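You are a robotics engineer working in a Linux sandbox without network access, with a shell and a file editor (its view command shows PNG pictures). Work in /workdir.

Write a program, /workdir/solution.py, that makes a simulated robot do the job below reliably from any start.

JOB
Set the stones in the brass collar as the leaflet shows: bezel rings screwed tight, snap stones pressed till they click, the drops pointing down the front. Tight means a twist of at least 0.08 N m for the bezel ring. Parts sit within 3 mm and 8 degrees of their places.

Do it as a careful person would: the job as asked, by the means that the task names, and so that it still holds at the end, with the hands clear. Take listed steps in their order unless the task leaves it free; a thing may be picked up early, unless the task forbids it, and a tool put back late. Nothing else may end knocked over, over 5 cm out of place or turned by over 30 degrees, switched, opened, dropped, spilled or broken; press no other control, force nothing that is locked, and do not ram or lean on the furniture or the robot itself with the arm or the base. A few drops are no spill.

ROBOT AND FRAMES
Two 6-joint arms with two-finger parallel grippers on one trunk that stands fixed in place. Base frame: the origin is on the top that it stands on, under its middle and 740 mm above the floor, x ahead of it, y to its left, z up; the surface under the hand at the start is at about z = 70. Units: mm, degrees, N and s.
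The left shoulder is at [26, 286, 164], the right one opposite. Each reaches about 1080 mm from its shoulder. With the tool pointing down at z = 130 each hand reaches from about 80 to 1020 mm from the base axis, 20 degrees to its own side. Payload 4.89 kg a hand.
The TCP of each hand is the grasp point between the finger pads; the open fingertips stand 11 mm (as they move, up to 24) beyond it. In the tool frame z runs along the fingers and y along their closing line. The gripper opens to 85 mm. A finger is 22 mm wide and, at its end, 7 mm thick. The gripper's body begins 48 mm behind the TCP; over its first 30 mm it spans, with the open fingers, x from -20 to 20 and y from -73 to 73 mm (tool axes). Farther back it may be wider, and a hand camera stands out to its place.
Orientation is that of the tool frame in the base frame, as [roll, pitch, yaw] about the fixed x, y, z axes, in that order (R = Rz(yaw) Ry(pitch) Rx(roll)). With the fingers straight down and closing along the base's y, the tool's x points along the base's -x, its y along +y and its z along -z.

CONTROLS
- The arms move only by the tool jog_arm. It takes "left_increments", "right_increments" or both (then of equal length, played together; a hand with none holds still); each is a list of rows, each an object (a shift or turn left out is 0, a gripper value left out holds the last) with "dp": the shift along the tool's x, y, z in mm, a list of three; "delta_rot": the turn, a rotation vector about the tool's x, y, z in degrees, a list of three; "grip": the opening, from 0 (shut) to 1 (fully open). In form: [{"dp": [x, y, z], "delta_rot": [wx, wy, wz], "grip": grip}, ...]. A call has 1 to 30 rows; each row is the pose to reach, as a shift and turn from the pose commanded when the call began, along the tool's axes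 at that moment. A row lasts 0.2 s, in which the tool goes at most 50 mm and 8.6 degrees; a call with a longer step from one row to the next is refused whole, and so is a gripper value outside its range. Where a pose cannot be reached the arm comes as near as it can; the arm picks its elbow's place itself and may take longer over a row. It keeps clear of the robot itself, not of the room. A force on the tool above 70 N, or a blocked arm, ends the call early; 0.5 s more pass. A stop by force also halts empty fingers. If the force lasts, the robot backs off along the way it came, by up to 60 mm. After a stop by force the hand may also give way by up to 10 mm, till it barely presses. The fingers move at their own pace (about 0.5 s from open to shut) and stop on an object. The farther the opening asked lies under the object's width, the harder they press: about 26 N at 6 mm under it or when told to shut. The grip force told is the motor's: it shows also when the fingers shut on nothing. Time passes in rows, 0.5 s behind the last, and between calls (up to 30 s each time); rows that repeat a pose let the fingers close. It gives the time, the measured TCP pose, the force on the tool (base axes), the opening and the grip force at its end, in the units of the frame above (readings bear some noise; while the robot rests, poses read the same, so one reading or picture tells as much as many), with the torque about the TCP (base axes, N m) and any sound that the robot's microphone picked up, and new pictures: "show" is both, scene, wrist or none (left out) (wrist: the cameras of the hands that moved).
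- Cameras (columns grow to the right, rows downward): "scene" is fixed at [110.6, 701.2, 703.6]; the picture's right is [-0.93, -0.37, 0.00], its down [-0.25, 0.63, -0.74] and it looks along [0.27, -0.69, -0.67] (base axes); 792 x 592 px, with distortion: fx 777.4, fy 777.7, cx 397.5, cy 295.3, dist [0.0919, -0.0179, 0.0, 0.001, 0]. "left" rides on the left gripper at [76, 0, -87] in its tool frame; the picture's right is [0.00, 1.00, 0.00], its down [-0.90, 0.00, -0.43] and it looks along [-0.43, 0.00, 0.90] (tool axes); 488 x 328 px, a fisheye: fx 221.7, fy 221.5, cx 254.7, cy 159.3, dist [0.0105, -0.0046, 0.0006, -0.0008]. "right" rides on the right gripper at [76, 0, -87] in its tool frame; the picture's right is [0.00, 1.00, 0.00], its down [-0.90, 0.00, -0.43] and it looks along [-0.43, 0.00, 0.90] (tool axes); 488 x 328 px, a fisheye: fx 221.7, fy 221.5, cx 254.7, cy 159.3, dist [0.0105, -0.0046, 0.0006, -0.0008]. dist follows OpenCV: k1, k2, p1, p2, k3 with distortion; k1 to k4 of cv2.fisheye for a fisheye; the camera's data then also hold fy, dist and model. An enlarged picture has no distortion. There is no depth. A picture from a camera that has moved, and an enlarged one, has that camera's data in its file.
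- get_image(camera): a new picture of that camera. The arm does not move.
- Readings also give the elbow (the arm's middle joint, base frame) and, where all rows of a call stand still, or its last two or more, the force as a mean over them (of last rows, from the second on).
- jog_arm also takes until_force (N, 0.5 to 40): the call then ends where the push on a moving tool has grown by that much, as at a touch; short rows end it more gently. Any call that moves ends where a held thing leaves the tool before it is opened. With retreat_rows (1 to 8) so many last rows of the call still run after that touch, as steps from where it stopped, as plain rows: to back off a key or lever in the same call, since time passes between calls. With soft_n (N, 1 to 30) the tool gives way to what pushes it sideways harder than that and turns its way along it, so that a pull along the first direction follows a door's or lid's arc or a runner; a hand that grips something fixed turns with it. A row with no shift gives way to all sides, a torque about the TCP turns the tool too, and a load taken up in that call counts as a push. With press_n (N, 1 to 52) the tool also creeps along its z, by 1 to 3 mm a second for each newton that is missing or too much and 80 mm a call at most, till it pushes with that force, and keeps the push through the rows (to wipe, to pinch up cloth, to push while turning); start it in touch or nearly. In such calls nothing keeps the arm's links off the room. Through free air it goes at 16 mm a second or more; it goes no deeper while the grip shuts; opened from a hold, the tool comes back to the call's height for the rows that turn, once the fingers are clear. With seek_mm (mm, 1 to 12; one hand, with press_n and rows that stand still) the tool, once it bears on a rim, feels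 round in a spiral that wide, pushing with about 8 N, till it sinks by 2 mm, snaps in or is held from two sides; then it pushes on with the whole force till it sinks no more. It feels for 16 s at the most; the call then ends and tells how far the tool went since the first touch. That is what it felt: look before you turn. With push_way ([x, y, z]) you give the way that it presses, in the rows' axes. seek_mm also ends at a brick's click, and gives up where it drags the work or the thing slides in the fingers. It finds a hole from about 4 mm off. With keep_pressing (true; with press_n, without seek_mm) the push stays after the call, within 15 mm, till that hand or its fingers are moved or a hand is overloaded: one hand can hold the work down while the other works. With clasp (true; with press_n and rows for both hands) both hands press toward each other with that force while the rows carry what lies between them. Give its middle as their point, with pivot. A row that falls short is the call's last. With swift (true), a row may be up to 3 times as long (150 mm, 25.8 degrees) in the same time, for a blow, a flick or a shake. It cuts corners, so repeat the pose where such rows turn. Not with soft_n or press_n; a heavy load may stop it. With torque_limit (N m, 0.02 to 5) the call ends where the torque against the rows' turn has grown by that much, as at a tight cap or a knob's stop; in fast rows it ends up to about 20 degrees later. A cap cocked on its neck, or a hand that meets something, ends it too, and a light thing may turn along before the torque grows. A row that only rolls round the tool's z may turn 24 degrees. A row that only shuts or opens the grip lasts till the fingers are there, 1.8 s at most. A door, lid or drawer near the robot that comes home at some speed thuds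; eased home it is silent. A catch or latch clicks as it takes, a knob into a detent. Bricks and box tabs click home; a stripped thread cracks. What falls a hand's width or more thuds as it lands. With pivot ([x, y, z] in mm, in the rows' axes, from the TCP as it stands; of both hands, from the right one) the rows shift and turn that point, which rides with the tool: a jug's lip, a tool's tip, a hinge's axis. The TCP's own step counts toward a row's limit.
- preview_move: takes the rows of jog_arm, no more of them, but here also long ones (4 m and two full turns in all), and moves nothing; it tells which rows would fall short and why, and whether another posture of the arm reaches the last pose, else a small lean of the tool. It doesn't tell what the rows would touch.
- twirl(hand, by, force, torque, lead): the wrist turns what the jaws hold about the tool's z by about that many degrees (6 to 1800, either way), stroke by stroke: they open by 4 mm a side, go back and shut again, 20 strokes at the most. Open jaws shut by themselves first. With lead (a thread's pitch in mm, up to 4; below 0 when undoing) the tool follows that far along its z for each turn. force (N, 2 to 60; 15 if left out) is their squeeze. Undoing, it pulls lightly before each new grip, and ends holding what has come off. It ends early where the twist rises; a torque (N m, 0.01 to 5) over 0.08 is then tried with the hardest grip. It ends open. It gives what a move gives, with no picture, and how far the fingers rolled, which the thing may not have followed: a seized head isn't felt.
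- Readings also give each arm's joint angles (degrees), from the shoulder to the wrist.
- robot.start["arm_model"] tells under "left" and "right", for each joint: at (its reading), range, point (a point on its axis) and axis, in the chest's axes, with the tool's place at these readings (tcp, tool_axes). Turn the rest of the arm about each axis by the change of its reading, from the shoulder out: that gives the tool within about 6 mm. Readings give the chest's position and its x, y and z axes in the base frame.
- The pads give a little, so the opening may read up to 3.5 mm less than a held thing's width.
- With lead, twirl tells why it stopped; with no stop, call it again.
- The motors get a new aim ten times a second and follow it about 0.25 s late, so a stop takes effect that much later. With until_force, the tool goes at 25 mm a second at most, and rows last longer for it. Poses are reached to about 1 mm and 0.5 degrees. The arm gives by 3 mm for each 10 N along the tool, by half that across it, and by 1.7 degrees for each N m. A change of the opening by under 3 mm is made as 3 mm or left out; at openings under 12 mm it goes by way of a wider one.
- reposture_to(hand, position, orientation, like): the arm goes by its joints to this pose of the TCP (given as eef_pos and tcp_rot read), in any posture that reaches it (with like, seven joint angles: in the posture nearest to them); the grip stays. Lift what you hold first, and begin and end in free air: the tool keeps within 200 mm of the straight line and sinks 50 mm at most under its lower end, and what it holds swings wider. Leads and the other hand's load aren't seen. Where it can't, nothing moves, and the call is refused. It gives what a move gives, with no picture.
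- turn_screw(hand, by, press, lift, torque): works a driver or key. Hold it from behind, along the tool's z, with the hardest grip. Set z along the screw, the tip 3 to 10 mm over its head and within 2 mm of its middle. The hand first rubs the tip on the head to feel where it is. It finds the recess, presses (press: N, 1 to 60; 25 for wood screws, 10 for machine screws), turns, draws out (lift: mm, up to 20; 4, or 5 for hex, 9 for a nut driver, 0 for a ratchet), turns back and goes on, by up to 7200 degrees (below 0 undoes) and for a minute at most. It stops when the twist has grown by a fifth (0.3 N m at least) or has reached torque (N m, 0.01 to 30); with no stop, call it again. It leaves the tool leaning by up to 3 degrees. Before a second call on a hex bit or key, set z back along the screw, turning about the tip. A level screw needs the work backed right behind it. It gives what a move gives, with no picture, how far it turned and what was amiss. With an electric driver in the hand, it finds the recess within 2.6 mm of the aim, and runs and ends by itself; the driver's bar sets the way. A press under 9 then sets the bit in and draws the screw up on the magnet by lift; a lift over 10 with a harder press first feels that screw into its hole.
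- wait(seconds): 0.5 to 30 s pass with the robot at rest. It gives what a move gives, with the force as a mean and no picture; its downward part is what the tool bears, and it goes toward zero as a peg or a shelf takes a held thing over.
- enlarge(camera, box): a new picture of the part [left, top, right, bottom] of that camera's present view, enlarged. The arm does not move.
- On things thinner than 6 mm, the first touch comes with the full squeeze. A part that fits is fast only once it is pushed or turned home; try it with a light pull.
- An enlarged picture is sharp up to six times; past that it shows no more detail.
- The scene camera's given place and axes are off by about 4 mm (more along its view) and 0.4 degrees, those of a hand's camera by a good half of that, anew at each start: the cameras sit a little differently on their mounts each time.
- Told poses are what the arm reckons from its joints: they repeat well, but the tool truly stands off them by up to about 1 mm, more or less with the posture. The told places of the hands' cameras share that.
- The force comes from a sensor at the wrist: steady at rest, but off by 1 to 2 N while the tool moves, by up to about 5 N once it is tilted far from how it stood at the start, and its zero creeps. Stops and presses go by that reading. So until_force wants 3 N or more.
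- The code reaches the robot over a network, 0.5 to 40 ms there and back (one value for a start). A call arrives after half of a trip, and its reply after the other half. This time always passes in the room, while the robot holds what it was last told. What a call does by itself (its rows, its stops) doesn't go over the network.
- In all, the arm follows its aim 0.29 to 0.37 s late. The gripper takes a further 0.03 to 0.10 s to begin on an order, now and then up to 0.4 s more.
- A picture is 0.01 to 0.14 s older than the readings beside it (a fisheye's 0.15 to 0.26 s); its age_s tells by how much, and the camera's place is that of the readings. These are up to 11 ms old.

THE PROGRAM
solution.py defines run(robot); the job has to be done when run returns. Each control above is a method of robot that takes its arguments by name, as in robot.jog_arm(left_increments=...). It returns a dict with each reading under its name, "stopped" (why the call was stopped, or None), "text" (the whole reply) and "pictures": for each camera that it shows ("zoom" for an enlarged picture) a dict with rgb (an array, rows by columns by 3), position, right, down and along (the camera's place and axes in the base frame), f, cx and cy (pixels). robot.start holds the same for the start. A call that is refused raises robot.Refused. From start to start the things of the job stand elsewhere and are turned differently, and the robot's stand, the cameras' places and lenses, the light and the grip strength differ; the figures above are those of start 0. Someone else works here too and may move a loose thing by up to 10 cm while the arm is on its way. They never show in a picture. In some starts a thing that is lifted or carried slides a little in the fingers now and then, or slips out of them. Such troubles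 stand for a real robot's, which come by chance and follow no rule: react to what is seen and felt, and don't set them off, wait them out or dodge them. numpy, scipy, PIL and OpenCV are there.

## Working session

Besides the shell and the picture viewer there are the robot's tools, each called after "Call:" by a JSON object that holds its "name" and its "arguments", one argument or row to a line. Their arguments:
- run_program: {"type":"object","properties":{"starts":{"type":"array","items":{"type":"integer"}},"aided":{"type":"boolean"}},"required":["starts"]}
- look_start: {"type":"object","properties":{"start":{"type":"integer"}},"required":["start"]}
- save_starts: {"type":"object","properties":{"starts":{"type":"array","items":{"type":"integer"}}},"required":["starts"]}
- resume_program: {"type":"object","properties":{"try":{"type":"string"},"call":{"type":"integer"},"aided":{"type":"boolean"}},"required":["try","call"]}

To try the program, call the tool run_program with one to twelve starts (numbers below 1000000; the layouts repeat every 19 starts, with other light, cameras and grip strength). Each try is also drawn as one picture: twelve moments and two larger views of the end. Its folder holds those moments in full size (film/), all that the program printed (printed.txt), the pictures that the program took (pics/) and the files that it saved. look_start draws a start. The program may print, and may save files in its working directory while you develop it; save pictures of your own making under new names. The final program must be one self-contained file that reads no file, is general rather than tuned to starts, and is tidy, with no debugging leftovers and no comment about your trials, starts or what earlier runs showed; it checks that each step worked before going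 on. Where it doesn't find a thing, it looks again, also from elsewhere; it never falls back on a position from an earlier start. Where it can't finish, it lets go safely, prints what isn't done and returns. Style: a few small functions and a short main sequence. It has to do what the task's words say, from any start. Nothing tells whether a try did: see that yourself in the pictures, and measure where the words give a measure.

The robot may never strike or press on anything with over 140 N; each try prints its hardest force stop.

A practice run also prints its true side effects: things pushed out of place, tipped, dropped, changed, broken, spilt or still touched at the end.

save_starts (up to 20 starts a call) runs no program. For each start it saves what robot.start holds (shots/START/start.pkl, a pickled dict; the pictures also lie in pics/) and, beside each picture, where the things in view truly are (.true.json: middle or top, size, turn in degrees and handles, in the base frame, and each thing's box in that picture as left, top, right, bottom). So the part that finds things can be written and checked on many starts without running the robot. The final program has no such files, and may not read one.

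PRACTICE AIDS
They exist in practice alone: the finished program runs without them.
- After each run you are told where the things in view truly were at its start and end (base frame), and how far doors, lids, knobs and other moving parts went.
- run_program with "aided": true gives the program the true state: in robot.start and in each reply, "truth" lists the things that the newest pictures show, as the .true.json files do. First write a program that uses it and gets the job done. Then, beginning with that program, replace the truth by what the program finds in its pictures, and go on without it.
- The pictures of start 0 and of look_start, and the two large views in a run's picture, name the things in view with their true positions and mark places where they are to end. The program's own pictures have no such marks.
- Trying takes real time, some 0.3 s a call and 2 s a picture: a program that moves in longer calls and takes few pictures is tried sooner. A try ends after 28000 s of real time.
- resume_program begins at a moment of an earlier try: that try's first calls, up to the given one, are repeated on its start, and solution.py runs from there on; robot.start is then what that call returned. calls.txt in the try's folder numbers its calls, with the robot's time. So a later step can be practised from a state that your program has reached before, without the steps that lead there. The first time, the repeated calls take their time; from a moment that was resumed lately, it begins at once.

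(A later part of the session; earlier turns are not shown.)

```bash
cd /workdir; cat dev/main.py
```

```text
"""Sets the stones, bezel rings and snap stones in the brass collar, in the leaflet's order.

Lengths are in mm and angles in degrees. A pose is (x, y, z, yaw) with the fingers pointing down;
at yaw 0 they close along y and the hand camera is on the robot's side of them.
"""
import re
from collections import Counter
from dataclasses import dataclass

import cv2
import numpy as np
from scipy.optimize import least_squares
from scipy.spatial.transform import Rotation

UP = np.array([0.0, 0.0, 1.0])
CAMERA_AT = np.array([76.0, 0.0, -87.0])
CAMERA_AXES = Rotation.from_matrix(np.array([[0, 1, 0], [-0.9028, 0, -0.4301], [-0.4301, 0, 0.9028]]).T)
FULL_GAP = 85.0
FINGER = 24.0                    # fingertips beyond the TCP when nearly shut
CARRY = 76.0                     # TCP height at which a held part clears everything on the collar
HOVER, SURVEY = 115.0, 330.0     # TCP heights for a closer look and for a wide one
LEVELS = (4.0, 0.0, 21.0, 24.0, 25.4, 28.0)    # tray floor, table, board, collar, seat, neck form
PLATE, STUD_TOP = 24.0, 28.0
PITCH = 0.85
PLAY = 9.0                       # by which the fingers open wider than a part
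HOME_JOINTS = [0, -35, 0, 116, 81, 90, 0]
STATIONS = ((300, 280), (300, -280), (300, 0), (380, 400), (380, -400), (380, 140), (380, -140), (230, 140), (230, -140))
PICK_YAWS = (0, -45, 45, -90, -135, 90, -160, -20, 20, -110, -185, -150, -210, -70, 70)
SIDE_LOOKS = ((25, 70), (25, -70), (-30, 80), (-30, -80))
NUDGES = ((0, 0), (1.2, 0), (-1.2, 0), (0, 1.2), (0, -1.2))
TRIES = 10


class Trouble(Exception):
    """A step did not work."""


# ---------------------------------------------------------------- shapes of the things

def turn(yaw):
    return Rotation.from_euler("z", yaw, degrees=True)


def down(yaw):
    return turn(yaw) * Rotation.from_euler("y", 180, degrees=True)


def wrap(angle):
    return (angle + 180) % 360 - 180


def lathe(*profile, step=5):
    a = np.radians(np.arange(0, 360, step))
    return np.vstack([np.c_[r * np.cos(a), r * np.sin(a), np.full(a.size, h)] for r, h in profile])


def dome(radius, foot, top):
    return [(radius * np.cos(a), foot + (top - foot) * np.sin(a)) for a in np.radians(np.arange(0, 91, 15))]


def gem(rim, radius):
    bodies = [lathe((rim, 8), *dome(radius, 8, 12.5)), lathe(*dome(radius, 8, 12.5))]
    return bodies, lathe(*dome(radius, 8, 12.5)[3:5], step=30)


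@dataclass(frozen=True, eq=False)
class Kind:
    name: str
    bodies: list         # convex solids whose outlines show in a picture, from the middle of the foot
    skin: np.ndarray     # points at which the colour is read
    hue: tuple           # middle and spread
    saturation: tuple    # least and most
    width: float
    grip: float          # height of the TCP over the foot, with the fingertips low on the part's wall
    rest: float          # height of the foot when the part lies on its seat


@dataclass(frozen=True, eq=False)
class Seat:
    name: str
    kind: Kind
    place: tuple         # on the collar, whose front is -x
    yaws: tuple          # of the hand, with which the fingers clear the neighbours


CABOCHON = [lathe((11.2, 0), *dome(11.2, 8.5, 15))], lathe(*dome(11.2, 8.5, 15)[3:5], step=30)
LAPIS = Kind("lapis stone", *CABOCHON, (228, 22), (0.4, 1), 22.5, 27.1, 24.0)
TURQUOISE = Kind("turquoise stone", *CABOCHON, (180, 25), (0.3, 1), 22.5, 27.1, 24.0)
RING = Kind("bezel ring", [lathe((9.6, 14)), lathe((15.1, 14))], lathe((10.8, 14), step=15), (0, 180), (0, 0.28), 32.6, 28.8, 25.6)
DROP = Kind("pink drop", *gem(8.5, 7.55), (335, 25), (0.12, 0.62), 16.8, 25.9, 25.3)
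RED = Kind("red stone", *gem(8.5, 7.55), (3, 14), (0.55, 1), 16.8, 25.9, 25.3)
PEARL = Kind("pearl", *gem(7.0, 6.1), (0, 180), (0, 0.28), 13.9, 25.9, 25.3)
DROP_FLANKS = np.vstack([np.linspace((-13.2, 0.8 * s, 8), (-6.9, 4.4 * s, 8), 12) for s in (1, -1)])
STUD = [lathe((1.63, 0)), lathe((2.8, -1.2))]
NECK = np.array([34.6, 0, 0])    # the middle of the collar's opening
COLLAR = [lathe((63.5, 0)), (lathe((1, 0))[12:61] * [92.5, 96.5, 0]) + [-45.6, 0, 0]]
NECK_FORM = (62, 0)

CUPS = (("middle", (-61.24, 0)), ("left", (-42.9, 56.45)), ("right", (-42.9, -56.45)))
SIDES = (("left", 1), ("right", -1))
STONE_SEATS = [Seat(name, kind, place, (0,)) for (name, place), kind in zip(CUPS, (LAPIS, TURQUOISE, TURQUOISE))]
RING_SEATS = [Seat(name, RING, place, (0,)) for name, place in CUPS]
STUD_SEATS = (
    [Seat(side, DROP, (-81.27, 34.42 * s), tuple(k - a * s for k in (0, 180) for a in (20, 25, 15))) for side, s in SIDES]
    + [Seat(side, RED, (-8.68, 75.39 * s), (0,)) for side, s in SIDES]
    + [Seat(side, PEARL, (19.96, 76.63 * s), (-90, 90)) for side, s in SIDES])
SEATS = STONE_SEATS + RING_SEATS + STUD_SEATS
STONE_UNDER = dict(zip(RING_SEATS, STONE_SEATS))


def on_collar(collar, place, z=STUD_TOP):
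    """A place on the collar (x, y, yaw) in the base frame."""
    return turn(collar[2]).apply([*place, 0]) + [*collar[:2], z]


# ---------------------------------------------------------------- seeing

def grid(reach, step):
    g = np.arange(-round(reach / step), round(reach / step) + 1) * step
    return np.stack(np.meshgrid(g, g, [0.0], indexing="ij"), axis=-1)[:, :, 0]


class View:
    """An enlarged, undistorted picture with the place and axes of its camera."""

    def __init__(self, picture, position, axes):
        self.rgb = picture["rgb"].astype(np.float32)
        self.f, self.centre = picture["f"], np.array([picture["cx"], picture["cy"]])
        self.position, self.axes = position, axes.as_matrix()

    def project(self, points):
        local = (points - self.position) @ self.axes
        return self.centre + self.f * local[..., :2] / local[..., 2:]

    def sample(self, image, points):
        pixels = self.project(points).astype(np.float32)
        flat = pixels.reshape(-1, 2)
        values = cv2.remap(image, np.resize(flat, (len(flat) // 1000 + 1, 1000, 2)), None, cv2.INTER_LINEAR)
        return values.reshape(-1, image.shape[2])[:len(flat)].reshape(*pixels.shape[:-1], -1)

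    def outline(self, body, count=40):
        """Points along the body's outline, and the outline's direction in the picture at each."""
        hull = body[cv2.convexHull(self.project(body).astype(np.float32), returnPoints=False)[:, 0]]
        length = np.r_[0, np.cumsum(np.linalg.norm(np.diff(self.project(np.vstack([hull, hull[0]])), axis=0), axis=1))]
        spots = np.arange(count) / count + np.array([[0], [0.01], [-0.01]])
        points, ahead, behind = np.stack([np.interp(spots, length[:-1] / length[-1], c, period=1) for c in hull.T], -1)
        along = self.project(ahead) - self.project(behind)
        return points, (along / np.linalg.norm(along, axis=1, keepdims=True)).astype(np.float32)

    def votes(self, bodies, shifts, blur):
        """How well the bodies' outlines lie on edges of the picture, for each shift."""
        sigma = max(0.9, blur * self.f / np.linalg.norm(bodies[0].mean(0) - self.position))
        image = cv2.GaussianBlur(np.sqrt(self.rgb), (0, 0), sigma)
        slopes = [cv2.Sobel(image, -1, *way) * (sigma / 8) for way in ((1, 0), (0, 1))]
        total = 0
        for body in bodies:
            points, along = self.outline(body)
            du, dv = (self.sample(slope, points + shifts[..., None, :]) for slope in slopes)
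            a, b = along[:, :1], along[:, 1:]
            edge = np.linalg.norm(du * b - dv * a, axis=-1) - np.linalg.norm(du * a + dv * b, axis=-1)
            total = total + 1 / (np.sqrt(np.maximum(edge, 0)).mean(-1) + 1e-6)
        return len(bodies) / total

    def fit(self, bodies, guess, reach):
        """The place near the guess, at its height, where the outlines fit best, and their votes there."""
        place, step = np.array(guess, float), max(reach / 25, 0.15)
        while True:
            shifts = grid(reach, step).reshape(-1, 3)
            votes = self.votes([body + place for body in bodies], shifts, 0.7 * step)
            place = place + shifts[votes.argmax()]
            if step < 0.05:
                return place, votes.max()
            reach, step = 1.5 * step, step / 4

    def matches(self, kind, points):
        """Whether each point has the kind's colour."""
        rgb = self.sample(self.rgb / 255, points)
        hue, saturation, value = np.moveaxis(cv2.cvtColor(rgb.reshape(-1, 1, 3), cv2.COLOR_RGB2HSV).reshape(rgb.shape), -1, 0)
        return ((np.abs(wrap(hue - kind.hue[0])) <= kind.hue[1]) & (value > 0.03)
                & (saturation >= kind.saturation[0]) & (saturation <= kind.saturation[1]))

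    def colour(self, kind, places):
        """The share of a part's skin that has the kind's colour, for each place."""
        return self.matches(kind, kind.skin + places[..., None, :]).mean(-1)

    def part(self, kind, guess, reach):
        """Where a part of this kind stands near the guess, or None. A grey one needs a clearer outline."""
        place, votes = self.fit(kind.bodies, guess, reach)
        return place if votes > (0.35 if kind.saturation[0] else 0.55) and self.colour(kind, place) > 0.5 else None

    def spin(self, bodies, place, yaws, blur):
        """The votes and the yaw with which the outlines fit best, turned about this place."""
        return max((self.votes([turn(yaw).apply(body) + place for body in bodies], np.zeros(3), blur), yaw) for yaw in yaws)

    def heading(self, place):
        """By how much the drop at this place is turned from pointing along -x: where its tip is pinker than its rim."""
        red, green, blue = np.split(self.rgb, 3, axis=-1)
        pink = (red + blue - 2 * green) / (red + green + blue + 30)
        yaws = np.arange(-180, 180, 0.5)
        turns = turn(yaws[:, None]).inv().as_matrix()
        outward = np.c_[np.full(24, -0.25), 0.43 * np.sign(DROP_FLANKS[:, 1]), np.zeros(24)]
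        inside, rim = (self.sample(pink, (DROP_FLANKS + way) @ turns + place).mean((1, 2)) for way in (-outward, outward))
        return yaws[np.argmax(inside - rim)]

    def peaks(self, kind, centre):
        """Places in a wide picture where parts of this kind seem to stand, the likeliest first."""
        shifts = grid(230, 2)
        score = self.votes([body + centre for body in kind.bodies], shifts, 1.0) * self.colour(kind, centre + shifts)
        best = (score == cv2.dilate(score, np.ones((15, 15)))) & (score > max(0.5, 0.5 * score.max()))
        return centre + shifts[best][np.argsort(-score[best])]


# ---------------------------------------------------------------- moving

class Hand:
    """One arm: its measured pose, its commanded pose (aim) and its camera."""

    def __init__(self, robot, side, sign):
        self.robot, self.side, self.sign = robot, side, sign
        self.lens = robot.start["pictures"][side]
        self.mount = np.zeros(6)
        self.parked = self.holding = self.clicked = False
        self.read(robot.start)

    def sense(self, reply):
        self.at = np.array(reply[self.side + "_eef_pos"], float)
        self.axes = Rotation.from_euler("xyz", reply[self.side + "_tcp_rot"], degrees=True)
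        self.gap, self.stopped = reply[self.side + "_finger_gap"], reply["stopped"] or ""
        self.clicked |= bool(re.search(r"heard:.*(snap|click)", reply["text"]))

    def settle(self):
        self.sense(self.robot.wait(seconds=0.5))

    def read(self, reply, aim=None):
        """Takes in the reply to a move; the aim is the one given, or the measured pose if that was not reached."""
        there = lambda: aim is not None and not self.stopped and np.linalg.norm(aim[:3] - self.at) < 1.3
        self.sense(reply)
        if aim is not None and not self.stopped and not there():
            self.settle()
        if there():
            self.aim, self.aim_axes = aim, down(aim[3])
        else:
            joints = reply[self.side + "_joint angles"]
            wound = self.sign * (joints[6] - joints[0])
            yaw = (self.axes * down(0).inv()).as_euler("zyx", degrees=True)[0]
            self.aim, self.aim_axes = np.r_[self.at, wound + wrap(yaw - wound)], self.axes
        return reply

    def wound(self, yaw):
        """The same yaw, within the wrist's range."""
        return wrap(yaw + 50 * self.sign) - 50 * self.sign

    def path(self, stops, step, sweep):
        poses = [self.aim]
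        for stop in stops:
            change = stop - poses[-1]
            count = int(np.ceil(max(np.linalg.norm(change[:3]) / step, abs(change[3]) / sweep, 1)))
            poses += list(np.linspace(poses[-1], stop, count + 1)[1:])
        return poses[1:]

    def rows(self, poses, **more):
        back = self.aim_axes.inv()
        return {self.side + "_increments": [
            dict(dp=back.apply(pose[:3] - self.aim[:3]).tolist(),
                 delta_rot=(back * down(pose[3])).as_rotvec(degrees=True).tolist(), **more) for pose in poses]}

    def reaches(self, stops):
        return "fall short" not in self.robot.preview_move(**self.rows(self.path(stops, 150, 60)))["text"]

    def move(self, point, yaw=None, step=40.0, **options):
        """Goes straight to the pose; tells whether it got there without being stopped."""
        poses = self.path([np.r_[point, self.aim[3] if yaw is None else yaw]], step, 8)
        for leg in np.array_split(poses, -(-len(poses) // 20)):
            if self.read(self.robot.jog_arm(**self.rows([*leg, leg[-1]]), **options), leg[-1])["stopped"]:
                return False
        return True

    def go(self, point, yaw=None, **options):
        if not self.move(point, yaw, **options) or np.linalg.norm(point - self.at) > 3.5:
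            raise Trouble(self.stopped or "the hand did not get where it was sent")

    def rise(self, z=CARRY):
        for _ in range(3):
            if self.at[2] < z - 2:
                self.move([*self.aim[:2], z], step=15)

    def touch(self, z):
        """Sinks slowly, to this height at the most; tells whether it met something."""
        return not self.move([*self.aim[:2], z], step=1.0, until_force=4)

    def grip(self, gap):
        self.read(self.robot.jog_arm(**self.rows([self.aim] * 3, grip=gap / FULL_GAP)), self.aim)

    def point(self, local):
        return self.at + self.axes.apply(local)

    def centre(self, local, target, along=(1, 1, 0)):
        """Brings a point that rides with the hand to the target, along these axes."""
        for _ in range(4):
            miss = (target - self.point(local)) * along
            if np.linalg.norm(miss) < 0.4:
                return
            self.go(self.aim[:3] + 0.7 * miss)

    def home(self):
        """Brings the arm, by its joints if it can, into the posture from which it works."""
        try:
            self.read(self.robot.reposture_to(hand=self.side, position=[300, 280 * self.sign, SURVEY],
                                              orientation=[180, 0, 180], like=HOME_JOINTS))
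        except self.robot.Refused:
            self.move((300, 280 * self.sign, SURVEY), 0)

    def park(self, parked):
        """Folds the arm out of the other's way, or brings it out again."""
< truncated lines 316-369 >
    hand = bench.hand
    for station in sorted(STATIONS, key=lambda s: np.hypot(*(s - bench.collar[:2])))[:4]:
        hand.move((*station, SURVEY), 0)
        centre = np.array([*station, PLATE])
        view = hand.look(centre, 200)
        neck = view.fit(COLLAR[:1], centre, 170)[0]
        votes, yaw = view.spin(COLLAR, neck, range(-60, 61), 1.0)
        if votes > 0.6:
            bench.collar = np.r_[(neck - turn(yaw).apply(NECK))[:2], yaw]
            return
    raise Trouble("the collar is not to be seen")


def sight_studs(hand, collar, seats):
    """Takes one picture of these seats; gives it and the places of the studs found in it."""
    places = np.array([on_collar(collar, seat.place) for seat in seats])
    middle = (places.min(0) + places.max(0)) / 2
    view = hand.look(middle, np.abs(places - middle).max() + 25)
    fits = [view.fit(STUD, place, 11) for place in places]
    return view, [(seat, place) for seat, (place, votes) in zip(seats, fits) if votes > 0.6]


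def calibrate(bench):
    """Works out how the camera sits on the hand, and the collar's pose, from the studs seen four ways."""
    hand, seen = bench.hand, []

    def misses(x):
        out = [x[:3] * 0.01, x[3:6] * 0.1]
        for at, axes, place, ray in seen:
            position, camera = hand.camera(at, axes, x[:6])
            local = camera.inv().apply(on_collar(x[6:], place) - position)
            out.append(local[:2] - ray[:2] * local[2] / ray[2])
        return np.concatenate(out)

    for x, y, z, yaw in ((10, 45, 138, 0), (-10, -45, 128, 0), (-30, -20, 138, -90), (-50, 20, 138, -180)):
        hand.move(on_collar(bench.collar, (x, y * hand.sign), z), yaw * hand.sign)
        for group in (STUD_SEATS[:2], STUD_SEATS[2::2], STUD_SEATS[3::2]):
            view, studs = sight_studs(hand, bench.collar, group)
            seen += [(hand.at, hand.axes, seat.place, (place - view.position) @ view.axes) for seat, place in studs]
        result = least_squares(misses, np.r_[hand.mount, bench.collar], loss="soft_l1", f_scale=0.2)
        hand.mount, bench.collar = result.x[:6], result.x[6:]
    agree = len(seen) >= 16 and np.percentile(np.abs(result.fun), 85) < 0.4
    if not agree:
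        hand.mount = np.zeros(6)
    return agree


def locate(bench):
    """Renews the collar's pose from the bare studs that the hand does not hide; tells whether it could."""
    hand = bench.hand
    local = lambda seat: hand.axes.inv().apply(on_collar(bench.collar, seat.place) - hand.at)
    seats = [seat for seat in bench.open_seats(STUD_SEATS) if 0 < local(seat)[0] < 115 and abs(local(seat)[1]) < 110]
    studs = sight_studs(hand, bench.collar, seats)[1] if seats else []

    def misses(collar):
        return np.r_[np.ravel([(on_collar(collar, seat.place) - place)[:2] for seat, place in studs]),
                     0.02 * (collar[2] - bench.collar[2])]

    result = least_squares(misses, bench.collar, loss="soft_l1", f_scale=0.2)
    if np.sum(np.hypot(*result.fun[:-1].reshape(-1, 2).T) < 0.8) <= len(seats) / 2:
        return False
    bench.collar = result.x
    return True


def seated(bench, seat):
    """Where the part lies on its seat, a drop pointing to the front; None if it does not."""
    target = on_collar(bench.collar, seat.place, seat.kind.rest)
    view = bench.hand.look(target + 8 * UP, 26)
    place = view.part(seat.kind, target, 5)
    if place is None or np.linalg.norm(place - target) > 2.5:
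        return None
    return None if seat.kind is DROP and abs(wrap(view.heading(place) - bench.collar[2])) > 4 else place


def overlook(bench):
    """Holds the camera over the whole collar and makes sure of its place, by its studs or else by its rings."""
    for _ in range(3):
        bench.hand.go(on_collar(bench.collar, (28, 0), 125), bench.collar[2])
        if locate(bench) or all(seated(bench, seat) is not None for seat in RING_SEATS):
            return
        find_collar(bench)
    raise Trouble("the collar's studs are not to be seen")


# ---------------------------------------------------------------- fetching a part

def search(bench, kind, near):
    """Yields places and headings of loose parts of this kind, looking from one station after another."""
    taken = [on_collar(bench.collar, seat.place) for seat in bench.done]
    distance = lambda place: np.hypot(*np.subtract(place[:2], near[:2]))
    for station in sorted(STATIONS[:3], key=distance) + sorted(STATIONS[3:], key=distance):
        hand = bench.use(bench.nearest(station[1])[0])
        hand.move((*station, SURVEY), 0)
        centre = np.array([*station, LEVELS[0]])
        view = hand.look(centre, 200)
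        for place in sorted(view.peaks(kind, centre)[:4], key=distance):
            on_plate = view.position + (place - view.position) * (view.position[2] - PLATE) / (view.position[2] - place[2])
            if all(np.hypot(*(on_plate - other)[:2]) > 10 for other in taken):
                yield place, view.heading(view.fit(kind.bodies, place, 3)[0]) if kind is DROP else 0


def beside(place, yaw, z, ahead=0, aside=0):
    """The pose this far past the place, as the camera looks, and this far to the robot's side of it."""
    forward, left = turn(yaw).apply(np.eye(3)[:2])[:, :2]
    return np.r_[place[:2] + ahead * forward + aside * np.copysign(1, left @ [-600, -place[1]]) * left, z, yaw]


def has_room(bench, kind, place, yaw):
    """Whether the opened fingers fit round the place between the parts that are set on the collar."""
    for seat in bench.done:
        way = np.abs(turn(-yaw).apply(on_collar(bench.collar, seat.place) - place)[:2])
        room = np.linalg.norm(np.maximum(way - [11, (kind.width + PLAY) / 2 + 7], 0))
        if np.linalg.norm(way) > 8 and room < seat.kind.width / 2 + 1.5:
            return False
    return True


def choose_grip(bench, seat, place, heading, attempt):
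    """Brings out a hand that reaches both part and seat; gives its yaw at the part and its yaw against the collar.

    A drop that cannot be taken so as to point to the front is taken in any way, to be set down and taken anew.
    """
    target = on_collar(bench.collar, seat.place)
    for aligned in (True, False) if seat.kind is DROP and bench.blocked < 2 else (False,):
        for hand in bench.nearest(place[1]):
            for offset in np.roll(seat.yaws, -attempt):
                last = hand.wound(bench.collar[2] + offset)
                yaws = [heading + offset] if aligned else np.roll(PICK_YAWS, -bench.blocked) * hand.sign
                for yaw in map(hand.wound, yaws):
                    if has_room(bench, seat.kind, place, yaw) and bench.use(hand).reaches([
                            *(beside(place, yaw, z) for z in (HOVER, 28, CARRY)),
                            beside(target, last, CARRY, 35), beside(target, last, 50)]):
                        return yaw, offset
    return None


def measure(hand, kind, rough, yaw):
    """Looks at a part from two poses, which tells on what level it stands; gives its place and the nearer view."""
    above, views, found = beside(rough, yaw, CARRY), [], []
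    sides = (beside(rough, yaw, HOVER, *shift) for shift in SIDE_LOOKS)
    hand.grip(kind.width + PLAY)
    for pose in next((side for side in sides if hand.reaches([side, above])), beside(rough, yaw, HOVER)), above:
        hand.go(pose[:3], yaw)
        views.append(hand.look(rough + 14 * UP, 42))
    for level in LEVELS:
        far = views[0].part(kind, (*rough[:2], level), 18)
        near = None if far is None else views[1].part(kind, far, 8)
        if near is not None:
            found.append((np.linalg.norm(near - far), near))
    miss, place = min(found, key=lambda item: item[0], default=(np.inf, None))
    return (place if miss < 2.5 else None), views[1]


def close_on(hand, kind, place, yaw=None):
    """Comes down round the part and grips it."""
    target = place + kind.grip * UP
    hand.grip(kind.width + PLAY)
    hand.go([*place[:2], CARRY], yaw)
    hand.go(target, step=4, until_force=5)
    hand.centre(np.zeros(3), target, (1, 1, 1))
    hand.grip(0)
    if abs(hand.gap - kind.width) > 1.5:
        hand.grip(kind.width + PLAY)
        raise Trouble("the fingers did not close on it")


def pick_up(bench, kind, place, yaw):
    """Grips the part and lifts it; gives the middle of its foot in the tool frame."""
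    hand = bench.hand
    bench.blocked += 1
    close_on(hand, kind, place, yaw)
    bench.blocked, hand.holding = 0, True
    foot = hand.axes.inv().apply(place - hand.at) * [1, 0, 1]
    hand.go([*hand.aim[:2], CARRY], step=15)
    return foot


def fetch(bench, seat, near, attempt):
    """Finds a part for the seat and takes it; gives its foot in the tool frame and the hand's yaw against the collar."""
    kind = seat.kind
    for rough, heading in search(bench, kind, near):
        grip = choose_grip(bench, seat, rough, heading, attempt)
        if grip is None:
            continue
        yaw, offset = grip
        place, view = measure(bench.hand, kind, rough, yaw)
        if place is None:
            continue
        twist = wrap(view.heading(place) - heading) if kind is DROP else 0
        if abs(twist) < 20:
            return pick_up(bench, kind, place, yaw + twist), offset
    raise Trouble("none is to be seen within reach")


# ---------------------------------------------------------------- setting a part

def check_hold(hand, kind, foot, offset):
    """Looks at the held part; gives its foot and the hand's yaw against the collar as they have to be now."""
    view = hand.look(hand.point(foot) + 8 * UP, 24)
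    held = view.part(kind, hand.point(foot), 6)
    if held is None or np.linalg.norm(held - hand.point(foot)) > 1.4:
        raise Trouble("it has slid in the fingers")
    slant = wrap(hand.aim[3] - view.heading(held) - offset) if kind is DROP else 0
    if abs(slant) > 8:
        raise Trouble("it points the wrong way in the fingers")
    return hand.axes.inv().apply(held - hand.at), offset + slant


def lower_onto(bench, seat, foot, offset):
    """Carries the held part to its seat and lowers it till it lies in it."""
    hand, kind = bench.hand, seat.kind
    hand.clicked = False
    for nudge in NUDGES:
        yaw = hand.wound(bench.collar[2] + offset)
        hand.go(beside(on_collar(bench.collar, seat.place), yaw, CARRY, 35)[:3], yaw, step=25)
        if not locate(bench):
            overlook(bench)
        if kind is RING and seated(bench, STONE_UNDER[seat]) is None:
            bench.done.remove(STONE_UNDER[seat])
            raise Trouble("its stone is no longer in the cup")
        foot, offset = check_hold(hand, kind, foot, offset)
        target, yaw = on_collar(bench.collar, np.add(seat.place, nudge)), hand.wound(bench.collar[2] + offset)
        hand.go([*(target - down(yaw).apply(foot))[:2], CARRY], yaw)
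        if hand.move([*hand.aim[:2], STUD_TOP + 3 + foot[2]], step=4, until_force=4):
            hand.centre(foot, target)
            if hand.touch(kind.rest - 3 + foot[2]) and hand.point(foot)[2] < STUD_TOP - 1.4:
                return
        if hand.clicked:
            return
        hand.rise()
    raise Trouble("it does not go into its seat")


def let_go(hand, kind):
    hand.grip(kind.width + 7)
    hand.holding = False
    hand.rise()


def screw_tight(bench, seat, place):
    """Screws the ring down till it is tight. One that binds early is turned back, to be started again."""
    hand = bench.hand
    close_on(hand, RING, place - 1.5 * UP)
    reply = hand.read(hand.robot.twirl(hand=hand.side, by=1100, force=25, torque=0.16, lead=PITCH))
    bench.turned[seat] += reply["fingers rolled"]
    if "twist" not in hand.stopped:
        raise Trouble("it does not get tight")
    if bench.turned[seat] < 450:
        hand.read(hand.robot.twirl(hand=hand.side, by=-bench.turned.pop(seat) - 180, force=60))
        raise Trouble("it binds before it is down")
    let_go(hand, RING)


def press_home(hand, place):
    """Presses on the stone's top with the shut fingers, harder each time, till it clicks."""
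    hand.grip(0)
    hand.go([*place[:2], 66])
    hand.centre(np.zeros(3), place)
    if hand.touch(57):
        for force in (24, 36, 50):
            if not hand.clicked:
                hand.read(hand.robot.jog_arm(**hand.rows([hand.aim] * 8), press_n=force))
    hand.rise()
    if not hand.clicked:
        raise Trouble("it does not click")


def put_aside(bench, kind):
    """Sets what the hand still holds down on the neck form."""
    hand = bench.hand
    if hand.holding and hand.gap > kind.width / 2:
        hand.rise()
        hand.move(on_collar(bench.collar, NECK_FORM, CARRY), step=25)
        hand.touch(FINGER)
    let_go(hand, kind)


def set_part(bench, seat, attempt):
    """Brings a part to the seat, unless an earlier attempt has left one there, and fastens it."""
    near = bench.hand.at if attempt else (300, -280 if seat in STUD_SEATS else 280)
    overlook(bench)
    place = seated(bench, seat) if attempt else None
    if place is None:
        lower_onto(bench, seat, *fetch(bench, seat, near, attempt))
        let_go(bench.hand, seat.kind)
        place = seated(bench, seat)
    if place is None:
        raise Trouble("it does not lie on its seat")
    if seat in RING_SEATS:
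        screw_tight(bench, seat, place)
    elif seat in STUD_SEATS:
        press_home(bench.hand, place)
    bench.done.add(seat)


# ---------------------------------------------------------------- the job

def prepare(bench):
    """Draws both hands back from the shelf, then finds the collar and sets up each hand's camera on it."""
    for hand in bench.hands:
        hand.move([min(hand.at[0], 380), *hand.at[1:]])
    for hand in bench.hands:
        hand.home()
    for hand in bench.hands[::-1]:
        bench.use(hand)
        for _ in range(3):
            find_collar(bench)
            if calibrate(bench):
                break
        else:
            raise Trouble("the collar's studs are not to be seen")


def fill_seats(bench):
    """Fills the seats in their order, starting afresh on one whenever a step goes wrong."""
    attempts = Counter()
    while seats := bench.open_seats(SEATS):
        seat = seats[0]
        if attempts[seat] == TRIES:
            raise Trouble(f"giving up on the {seat.name} {seat.kind.name}")
        try:
            set_part(bench, seat, attempts[seat])
        except Trouble as trouble:
            print(f"{seat.name} {seat.kind.name}: {trouble}")
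            put_aside(bench, seat.kind)
        attempts[seat] += 1


def run(robot):
    bench = Bench(robot)
    try:
        prepare(bench)
        fill_seats(bench)
    except (Trouble, robot.Refused) as trouble:
        print(f"Stopped: {trouble}")
        if bench.hand.holding:
            put_aside(bench, bench.open_seats(SEATS)[0].kind)
    bench.hand.park(True)
    for seat in bench.open_seats(SEATS):
        print(f"Not done: {seat.name} {seat.kind.name}")
```

```bash
cd /workdir; cat dev/trace.py; cat dev/off.py; cat dev/v.py; ls runs | tail -30; ls runs/025_start163
```

```text
# ---- development trace
import pickle, sys, time, traceback
np.set_printoptions(precision=2, suppress=True, linewidth=250)
LOG, LINES, NOW = [], [], [0.0]
def note(*a):
    LINES.append('%6.1f ' % NOW[0] + ' '.join(str(x) for x in a))
_read = Hand.read
def read(self, reply, aim=None):
    NOW[0] = reply['time']
    r = _read(self, reply, aim)
    ex = ' | '.join(l for l in reply['text'].split('\n') if l.startswith(('heard', 'stopped', 'fingers', 'strokes')))
    ex = ex.replace("the force on the tool changed by as much as was asked; the commanded pose now lies on the row's line, as far along as the tool got", 'TOUCH')
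    f = sys._getframe(1); who = []
    while f and len(who) < 4: who.append(f.f_code.co_name); f = f.f_back
    if ex or who[0] in ('grip', 'press_home', 'screw_tight') or (aim is not None and np.linalg.norm(aim[:3] - self.at) > 3):
        note('  ', self.side[0], '<'.join(who), self.at, 'yaw %.1f' % self.aim[3], 'gap', self.gap, 'F', reply[self.side + '_contact_force'], ex, '' if aim is None or reply['stopped'] else 'off %.1f' % np.linalg.norm(aim[:3] - self.at))
    return r
Hand.read = read
_look = Hand.look
def look(self, point, radius):
    v = _look(self, point, radius); v.n = len(LOG)
    LOG.append(dict(tag=sys._getframe(1).f_code.co_name, P=np.array(point, float), side=self.side, png=cv2.imencode('.png', v.rgb.astype(np.uint8))[1], pic=dict(f=v.f, cx=v.centre[0], cy=v.centre[1]), at=self.at, axes=self.axes.as_matrix(), gap=self.gap, mount=self.mount.copy(), t=NOW[0]))
    return v
Hand.look = look
_part = View.part
def part(self, kind, guess, reach):
    r = _part(self, kind, guess, reach)
    p, s = self.fit(kind.bodies, guess, reach)
    note('   part #%d' % self.n, sys._getframe(1).f_code.co_name, kind.name, p, 'd', (p - guess)[:2], 'votes %.2f col %.2f' % (s, self.colour(kind, p)), 'head %.1f' % self.heading(p) if kind is DROP else '', 'NONE' if r is None else '')
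    LOG[self.n].setdefault('fits', []).append((kind.name, p))
    return r
View.part = part
_peaks = View.peaks
def peaks(self, kind, centre):
    r = _peaks(self, kind, centre)
    note('   peaks #%d' % self.n, kind.name, [(p[:2].tolist(), round(float(self.votes([b + p for b in kind.bodies], np.zeros(3), 1.0)), 2), round(float(self.colour(kind, p)), 2)) for p in r[:6]])
    return r
View.peaks = peaks
_touch = Hand.touch
def touch(self, z):
    r = _touch(self, z)
    loc = sys._getframe(1).f_locals
    if 'foot' in loc and 'target' in loc: note('   DEPTH', loc['kind'].name, self.point(loc['foot'])[2].round(2), 'xy', (self.point(loc['foot']) - loc['target'])[:2])
    return r
Hand.touch = touch
def wrap_fn(name, fmt):
    fn = globals()[name]
    def w(*a, **k):
        r = fn(*a, **k); note(name, fmt(a, r)); return r
    globals()[name] = w
wrap_fn('find_collar', lambda a, r: a[0].collar)
wrap_fn('calibrate', lambda a, r: (r, a[0].hand.mount, a[0].collar))
wrap_fn('locate', lambda a, r: (r, a[0].hand.side, a[0].collar, len(LOG) - 1))
wrap_fn('choose_grip', lambda a, r: (a[0].hand.side, r))
wrap_fn('pick_up', lambda a, r: r)
wrap_fn('measure', lambda a, r: r[0])
wrap_fn('check_hold', lambda a, r: r)
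wrap_fn('set_part', lambda a, r: 'DONE %s %s\n' % (a[1].name, a[1].kind.name))
_print = print
def print(*a):
    note('PRINT', *a); _print('%.0f' % NOW[0], *a)
_run = run
def run(robot):
    t = time.time()
    try:
        _run(robot)
    except Exception:
        print(traceback.format_exc())
    _print('sim %.0f s, real %.0f s, %d pictures' % (NOW[0], time.time() - t, len(LOG)))
    open('trace.txt', 'w').write('\n'.join(LINES)); pickle.dump(dict(log=LOG), open('log.pkl', 'wb'))
import pickle,sys; sys.path.insert(0,'/workdir/dev')
import numpy as np, cv2
from main import *
np.set_printoptions(precision=2,suppress=True,linewidth=200)
def load(p):
    import glob
    L=pickle.load(open(glob.glob(f'/workdir/runs/{p}*/log.pkl')[0],'rb'))['log']
    for e in L:
        if 'png' in e: e['pic']['rgb']=cv2.imdecode(e['png'],1)
    return L
def view(e,mount=None):
    return View(e['pic'],*Hand.camera(None,e['at'],Rotation.from_matrix(e['axes']),e['mount'] if mount is None else mount))
def draw(v,bodies,col=(0,255,0),im=None,n=40):
    im=v.rgb.astype(np.uint8) if im is None else im
    for b in bodies:
        for u,w in v.project(v.outline(b,n)[0]):
            cv2.circle(im,(int(round(u*16)),int(round(w*16))),12,col,-1,cv2.LINE_AA,4)
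    return im
def sheet(ims,cols,path='/workdir/pics/a.png',scale=1):
    ims=[cv2.resize(i,None,fx=scale,fy=scale,interpolation=cv2.INTER_AREA) for i in ims]
    h=max(i.shape[0] for i in ims); w=max(i.shape[1] for i in ims)
    W=np.zeros((h*((len(ims)+cols-1)//cols),w*cols,3),np.uint8)
    for j,i in enumerate(ims): W[j//cols*h:j//cols*h+i.shape[0],j%cols*w:j%cols*w+i.shape[1]]=i
    cv2.imwrite(path,W[...,::-1])
KINDS=[LAPIS,TURQUOISE,RING,DROP,RED,PEARL]
from off import *
L=load(sys.argv[1]); ims=[]
for i in map(int,sys.argv[2:]):
    e=L[i]; v=view(e); im=v.rgb.astype(np.uint8)
    for name,p in e.get('fits',[])[:1]:
        im=draw(v,[b+p for k in KINDS if k.name==name for b in k.bodies],im=im,n=20)
    cv2.putText(im,f"{i} {e['tag']} t={e.get('t',0)}",(4,18),0,0.6,(0,255,0),2); ims.append(im)
n=len(ims); sheet(ims,min(n,5),scale=1 if n<=3 else 0.7)
020_start121
020_start122
020_start123
021_start1
022_start140
022_start141
022_start142
022_start143
022_start144
022_start145
022_start146
022_start147
022_start148
022_start149
022_start150
022_start151
023_start144
024_start141
025_start144
025_start152
025_start153
025_start154
025_start155
025_start156
025_start157
025_start158
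025_start159
025_start160
025_start161
025_start163
calls.txt
film
film.png
log.pkl
pics
printed.txt
solution.py
trace.txt
```

```bash
cd /workdir; sed -n 312,372p dev/main.py; cat runs/025_start163/trace.txt; cat runs/025_start163/calls.txt | cut -c1-250; cat runs/025_start163/printed.txt
```

```text
    def park(self, parked):
        """Folds the arm out of the other's way, or brings it out again."""
        if parked != self.parked:
            if not self.parked:
                self.rise()
            self.move((300, 280 * self.sign, SURVEY), 0)
            if parked:
                self.move((130, 190 * self.sign, 590), 0)
            self.parked = parked

    def camera(self, at, axes, mount):
        return at + axes.apply(CAMERA_AT + mount[:3]), axes * Rotation.from_rotvec(mount[3:], degrees=True) * CAMERA_AXES

    def look(self, point, radius):
        """Lets the arm come to rest and takes an enlarged picture of what lies round the point."""
        self.settle()
        position, axes = self.camera(self.at, self.axes, self.mount)
        ray = axes.inv().apply(point - position)
        aside = max(np.hypot(*ray[:2]), 1e-6)
        middle = np.array([self.lens["cx"], self.lens["cy"]]) + self.lens["f"] * np.arctan2(aside, ray[2]) * ray[:2] / aside
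        half = np.clip(self.lens["f"] * np.arctan(radius / np.linalg.norm(ray)), 30, 150)
        middle = np.clip(middle, half, np.array(self.lens["rgb"].shape[1::-1]) - half)
        box = [int(edge) for edge in np.r_[middle - half, middle + half]]
        return View(self.robot.enlarge(camera=self.side, box=box)["pictures"]["zoom"], position, axes)


class Bench:
    """The two hands, the one at work, where the collar lies and which of its seats are done."""

    def __init__(self, robot):
        self.hands = [Hand(robot, side, sign) for side, sign in SIDES]
        self.hand = self.hands[0]
        self.collar = np.array([300.0, 0.0, 0.0])
        self.done = set()
        self.turned = Counter()      # by how much each ring has been screwed down
        self.blocked = 0             # how often in a row the fingers could not get round a part

    def nearest(self, y):
        return self.hands[::1 if y >= 0 else -1]

    def use(self, hand):
        for other in self.hands:
            if other is not hand:
                other.park(True)
        hand.park(False)
        self.hand = hand
        return hand

    def open_seats(self, seats):
        return [seat for seat in seats if seat not in self.done]


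# ---------------------------------------------------------------- the collar

def find_collar(bench):
    """Finds the collar roughly, by its outline, from high above."""
    hand = bench.hand
    for station in sorted(STATIONS, key=lambda s: np.hypot(*(s - bench.collar[:2])))[:4]:
        hand.move((*station, SURVEY), 0)
        centre = np.array([*station, PLATE])
  25.9 PRINT Stopped: the collar is not to be seen
  33.6 PRINT Not done: middle lapis stone
  33.6 PRINT Not done: left turquoise stone
  33.6 PRINT Not done: right turquoise stone
  33.6 PRINT Not done: middle bezel ring
  33.6 PRINT Not done: left bezel ring
  33.6 PRINT Not done: right bezel ring
  33.6 PRINT Not done: left pink drop
  33.6 PRINT Not done: right pink drop
  33.6 PRINT Not done: left red stone
  33.6 PRINT Not done: right red stone
  33.6 PRINT Not done: left pearl
  33.6 PRINT Not done: right pearl1 2.3 s jog_arm
2 4.2 s jog_arm
3 5.6 s reposture_to
4 7.1 s reposture_to
5 8.1 s jog_arm
6 10.8 s jog_arm
7 13.3 s jog_arm
8 14.3 s wait
9 14.3 s enlarge
10 17.0 s jog_arm
11 18.0 s wait
12 18.1 s enlarge
13 21.3 s jog_arm
14 22.3 s wait
15 22.3 s enlarge
16 25.9 s jog_arm
17 26.9 s wait
18 26.9 s enlarge
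19 31.0 s jog_arm
20 33.6 s jog_arm
26 Stopped: the collar is not to be seen
34 Not done: middle lapis stone
34 Not done: left turquoise stone
34 Not done: right turquoise stone
34 Not done: middle bezel ring
34 Not done: left bezel ring
34 Not done: right bezel ring
34 Not done: left pink drop
34 Not done: right pink drop
34 Not done: left red stone
34 Not done: right red stone
34 Not done: left pearl
34 Not done: right pearl
sim 34 s, real 41 s, 4 pictures
```

View /workdir/runs/025_start163/film.png

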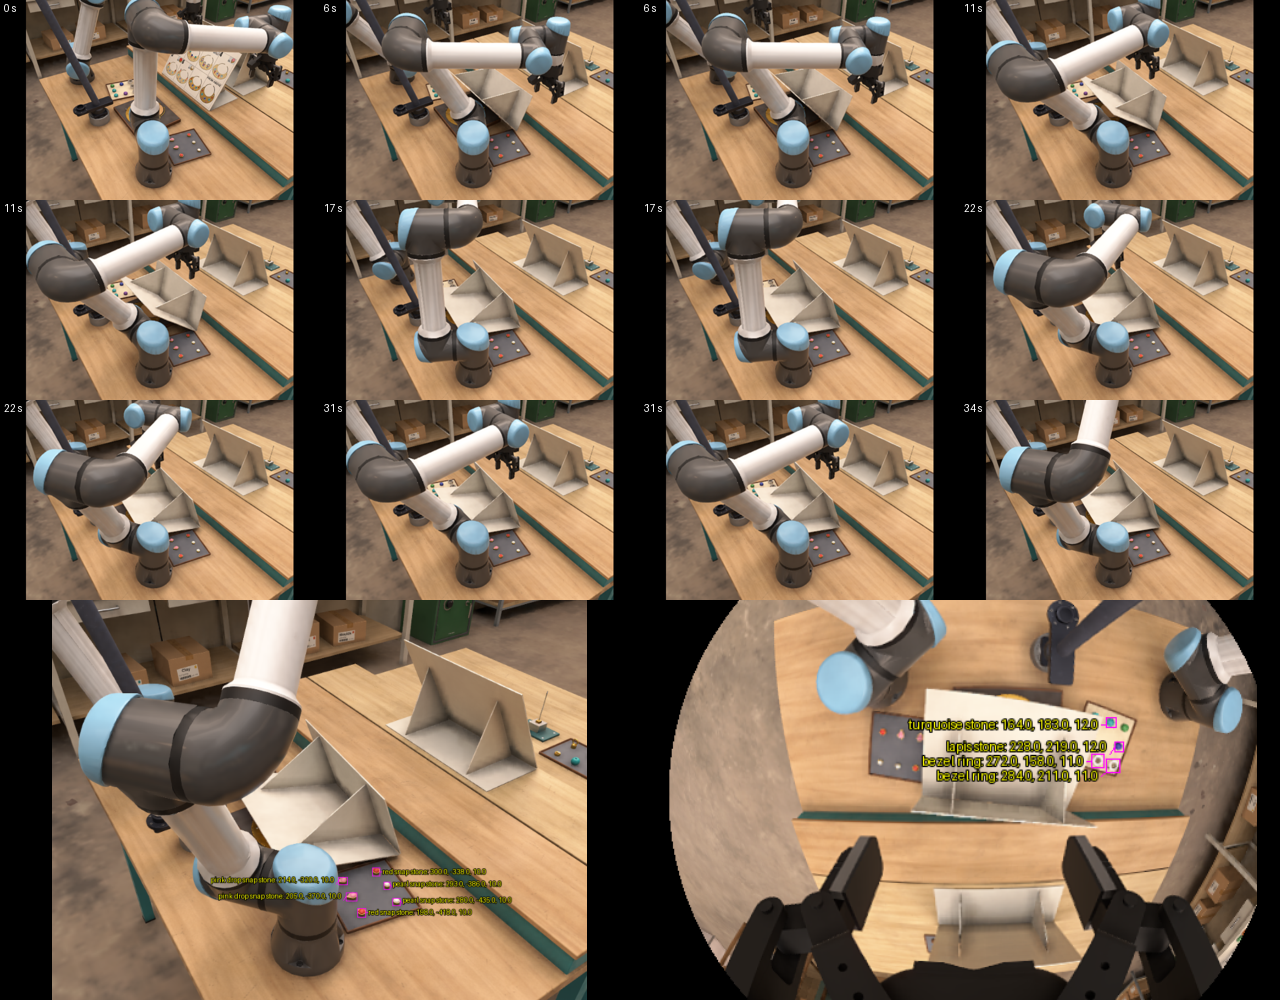

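Call:
{"name": "save_starts", "arguments": {
  "starts": [163,164,165,166,167,168,169,170,171,172,173,174,175,176,177,178,179,180,181,182]
}}

```text
shots/163: start.pkl, pics/000_scene.true.json, pics/000_right.true.json, pics/000_left.true.json
shots/164: start.pkl, pics/000_scene.true.json, pics/000_right.true.json, pics/000_left.true.json
shots/165: start.pkl, pics/000_scene.true.json, pics/000_right.true.json, pics/000_left.true.json
shots/166: start.pkl, pics/000_scene.true.json, pics/000_right.true.json, pics/000_left.true.json
shots/167: start.pkl, pics/000_scene.true.json, pics/000_right.true.json, pics/000_left.true.json
shots/168: start.pkl, pics/000_scene.true.json, pics/000_right.true.json, pics/000_left.true.json
shots/169: start.pkl, pics/000_scene.true.json, pics/000_right.true.json, pics/000_left.true.json
shots/170: start.pkl, pics/000_scene.true.json, pics/000_right.true.json, pics/000_left.true.json
shots/171: start.pkl, pics/000_scene.true.json, pics/000_right.true.json, pics/000_left.true.json
shots/172: start.pkl, pics/000_scene.true.json, pics/000_right.true.json, pics/000_left.true.json
shots/173: start.pkl, pics/000_scene.true.json, pics/000_right.true.json, pics/000_left.true.json
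shots/174: start.pkl, pics/000_scene.true.json, pics/000_right.true.json, pics/000_left.true.json
shots/175: start.pkl, pics/000_scene.true.json, pics/000_right.true.json, pics/000_left.true.json
shots/176: start.pkl, pics/000_scene.true.json, pics/000_right.true.json, pics/000_left.true.json
shots/177: start.pkl, pics/000_scene.true.json, pics/000_right.true.json, pics/000_left.true.json
shots/178: start.pkl, pics/000_scene.true.json, pics/000_right.true.json, pics/000_left.true.json
shots/179: start.pkl, pics/000_scene.true.json, pics/000_right.true.json, pics/000_left.true.json
shots/180: start.pkl, pics/000_scene.true.json, pics/000_right.true.json, pics/000_left.true.json
shots/181: start.pkl, pics/000_scene.true.json, pics/000_right.true.json, pics/000_left.true.json
shots/182: start.pkl, pics/000_scene.true.json, pics/000_right.true.json, pics/000_left.true.json
```

```bash
cd /workdir; ls shots | tr '\n' ' '; ls runs/025_start163/film
```

```text
0 1 10 11 12 13 14 15 16 163 164 165 166 167 168 169 17 170 171 172 173 174 175 176 177 178 179 18 180 181 182 2 3 4 5 6 7 8 9 00_0s.png
01_6s.png
02_6s.png
03_11s.png
04_11s.png
05_17s.png
06_17s.png
07_22s.png
08_22s.png
09_31s.png
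10_31s.png
11_34s.png
```

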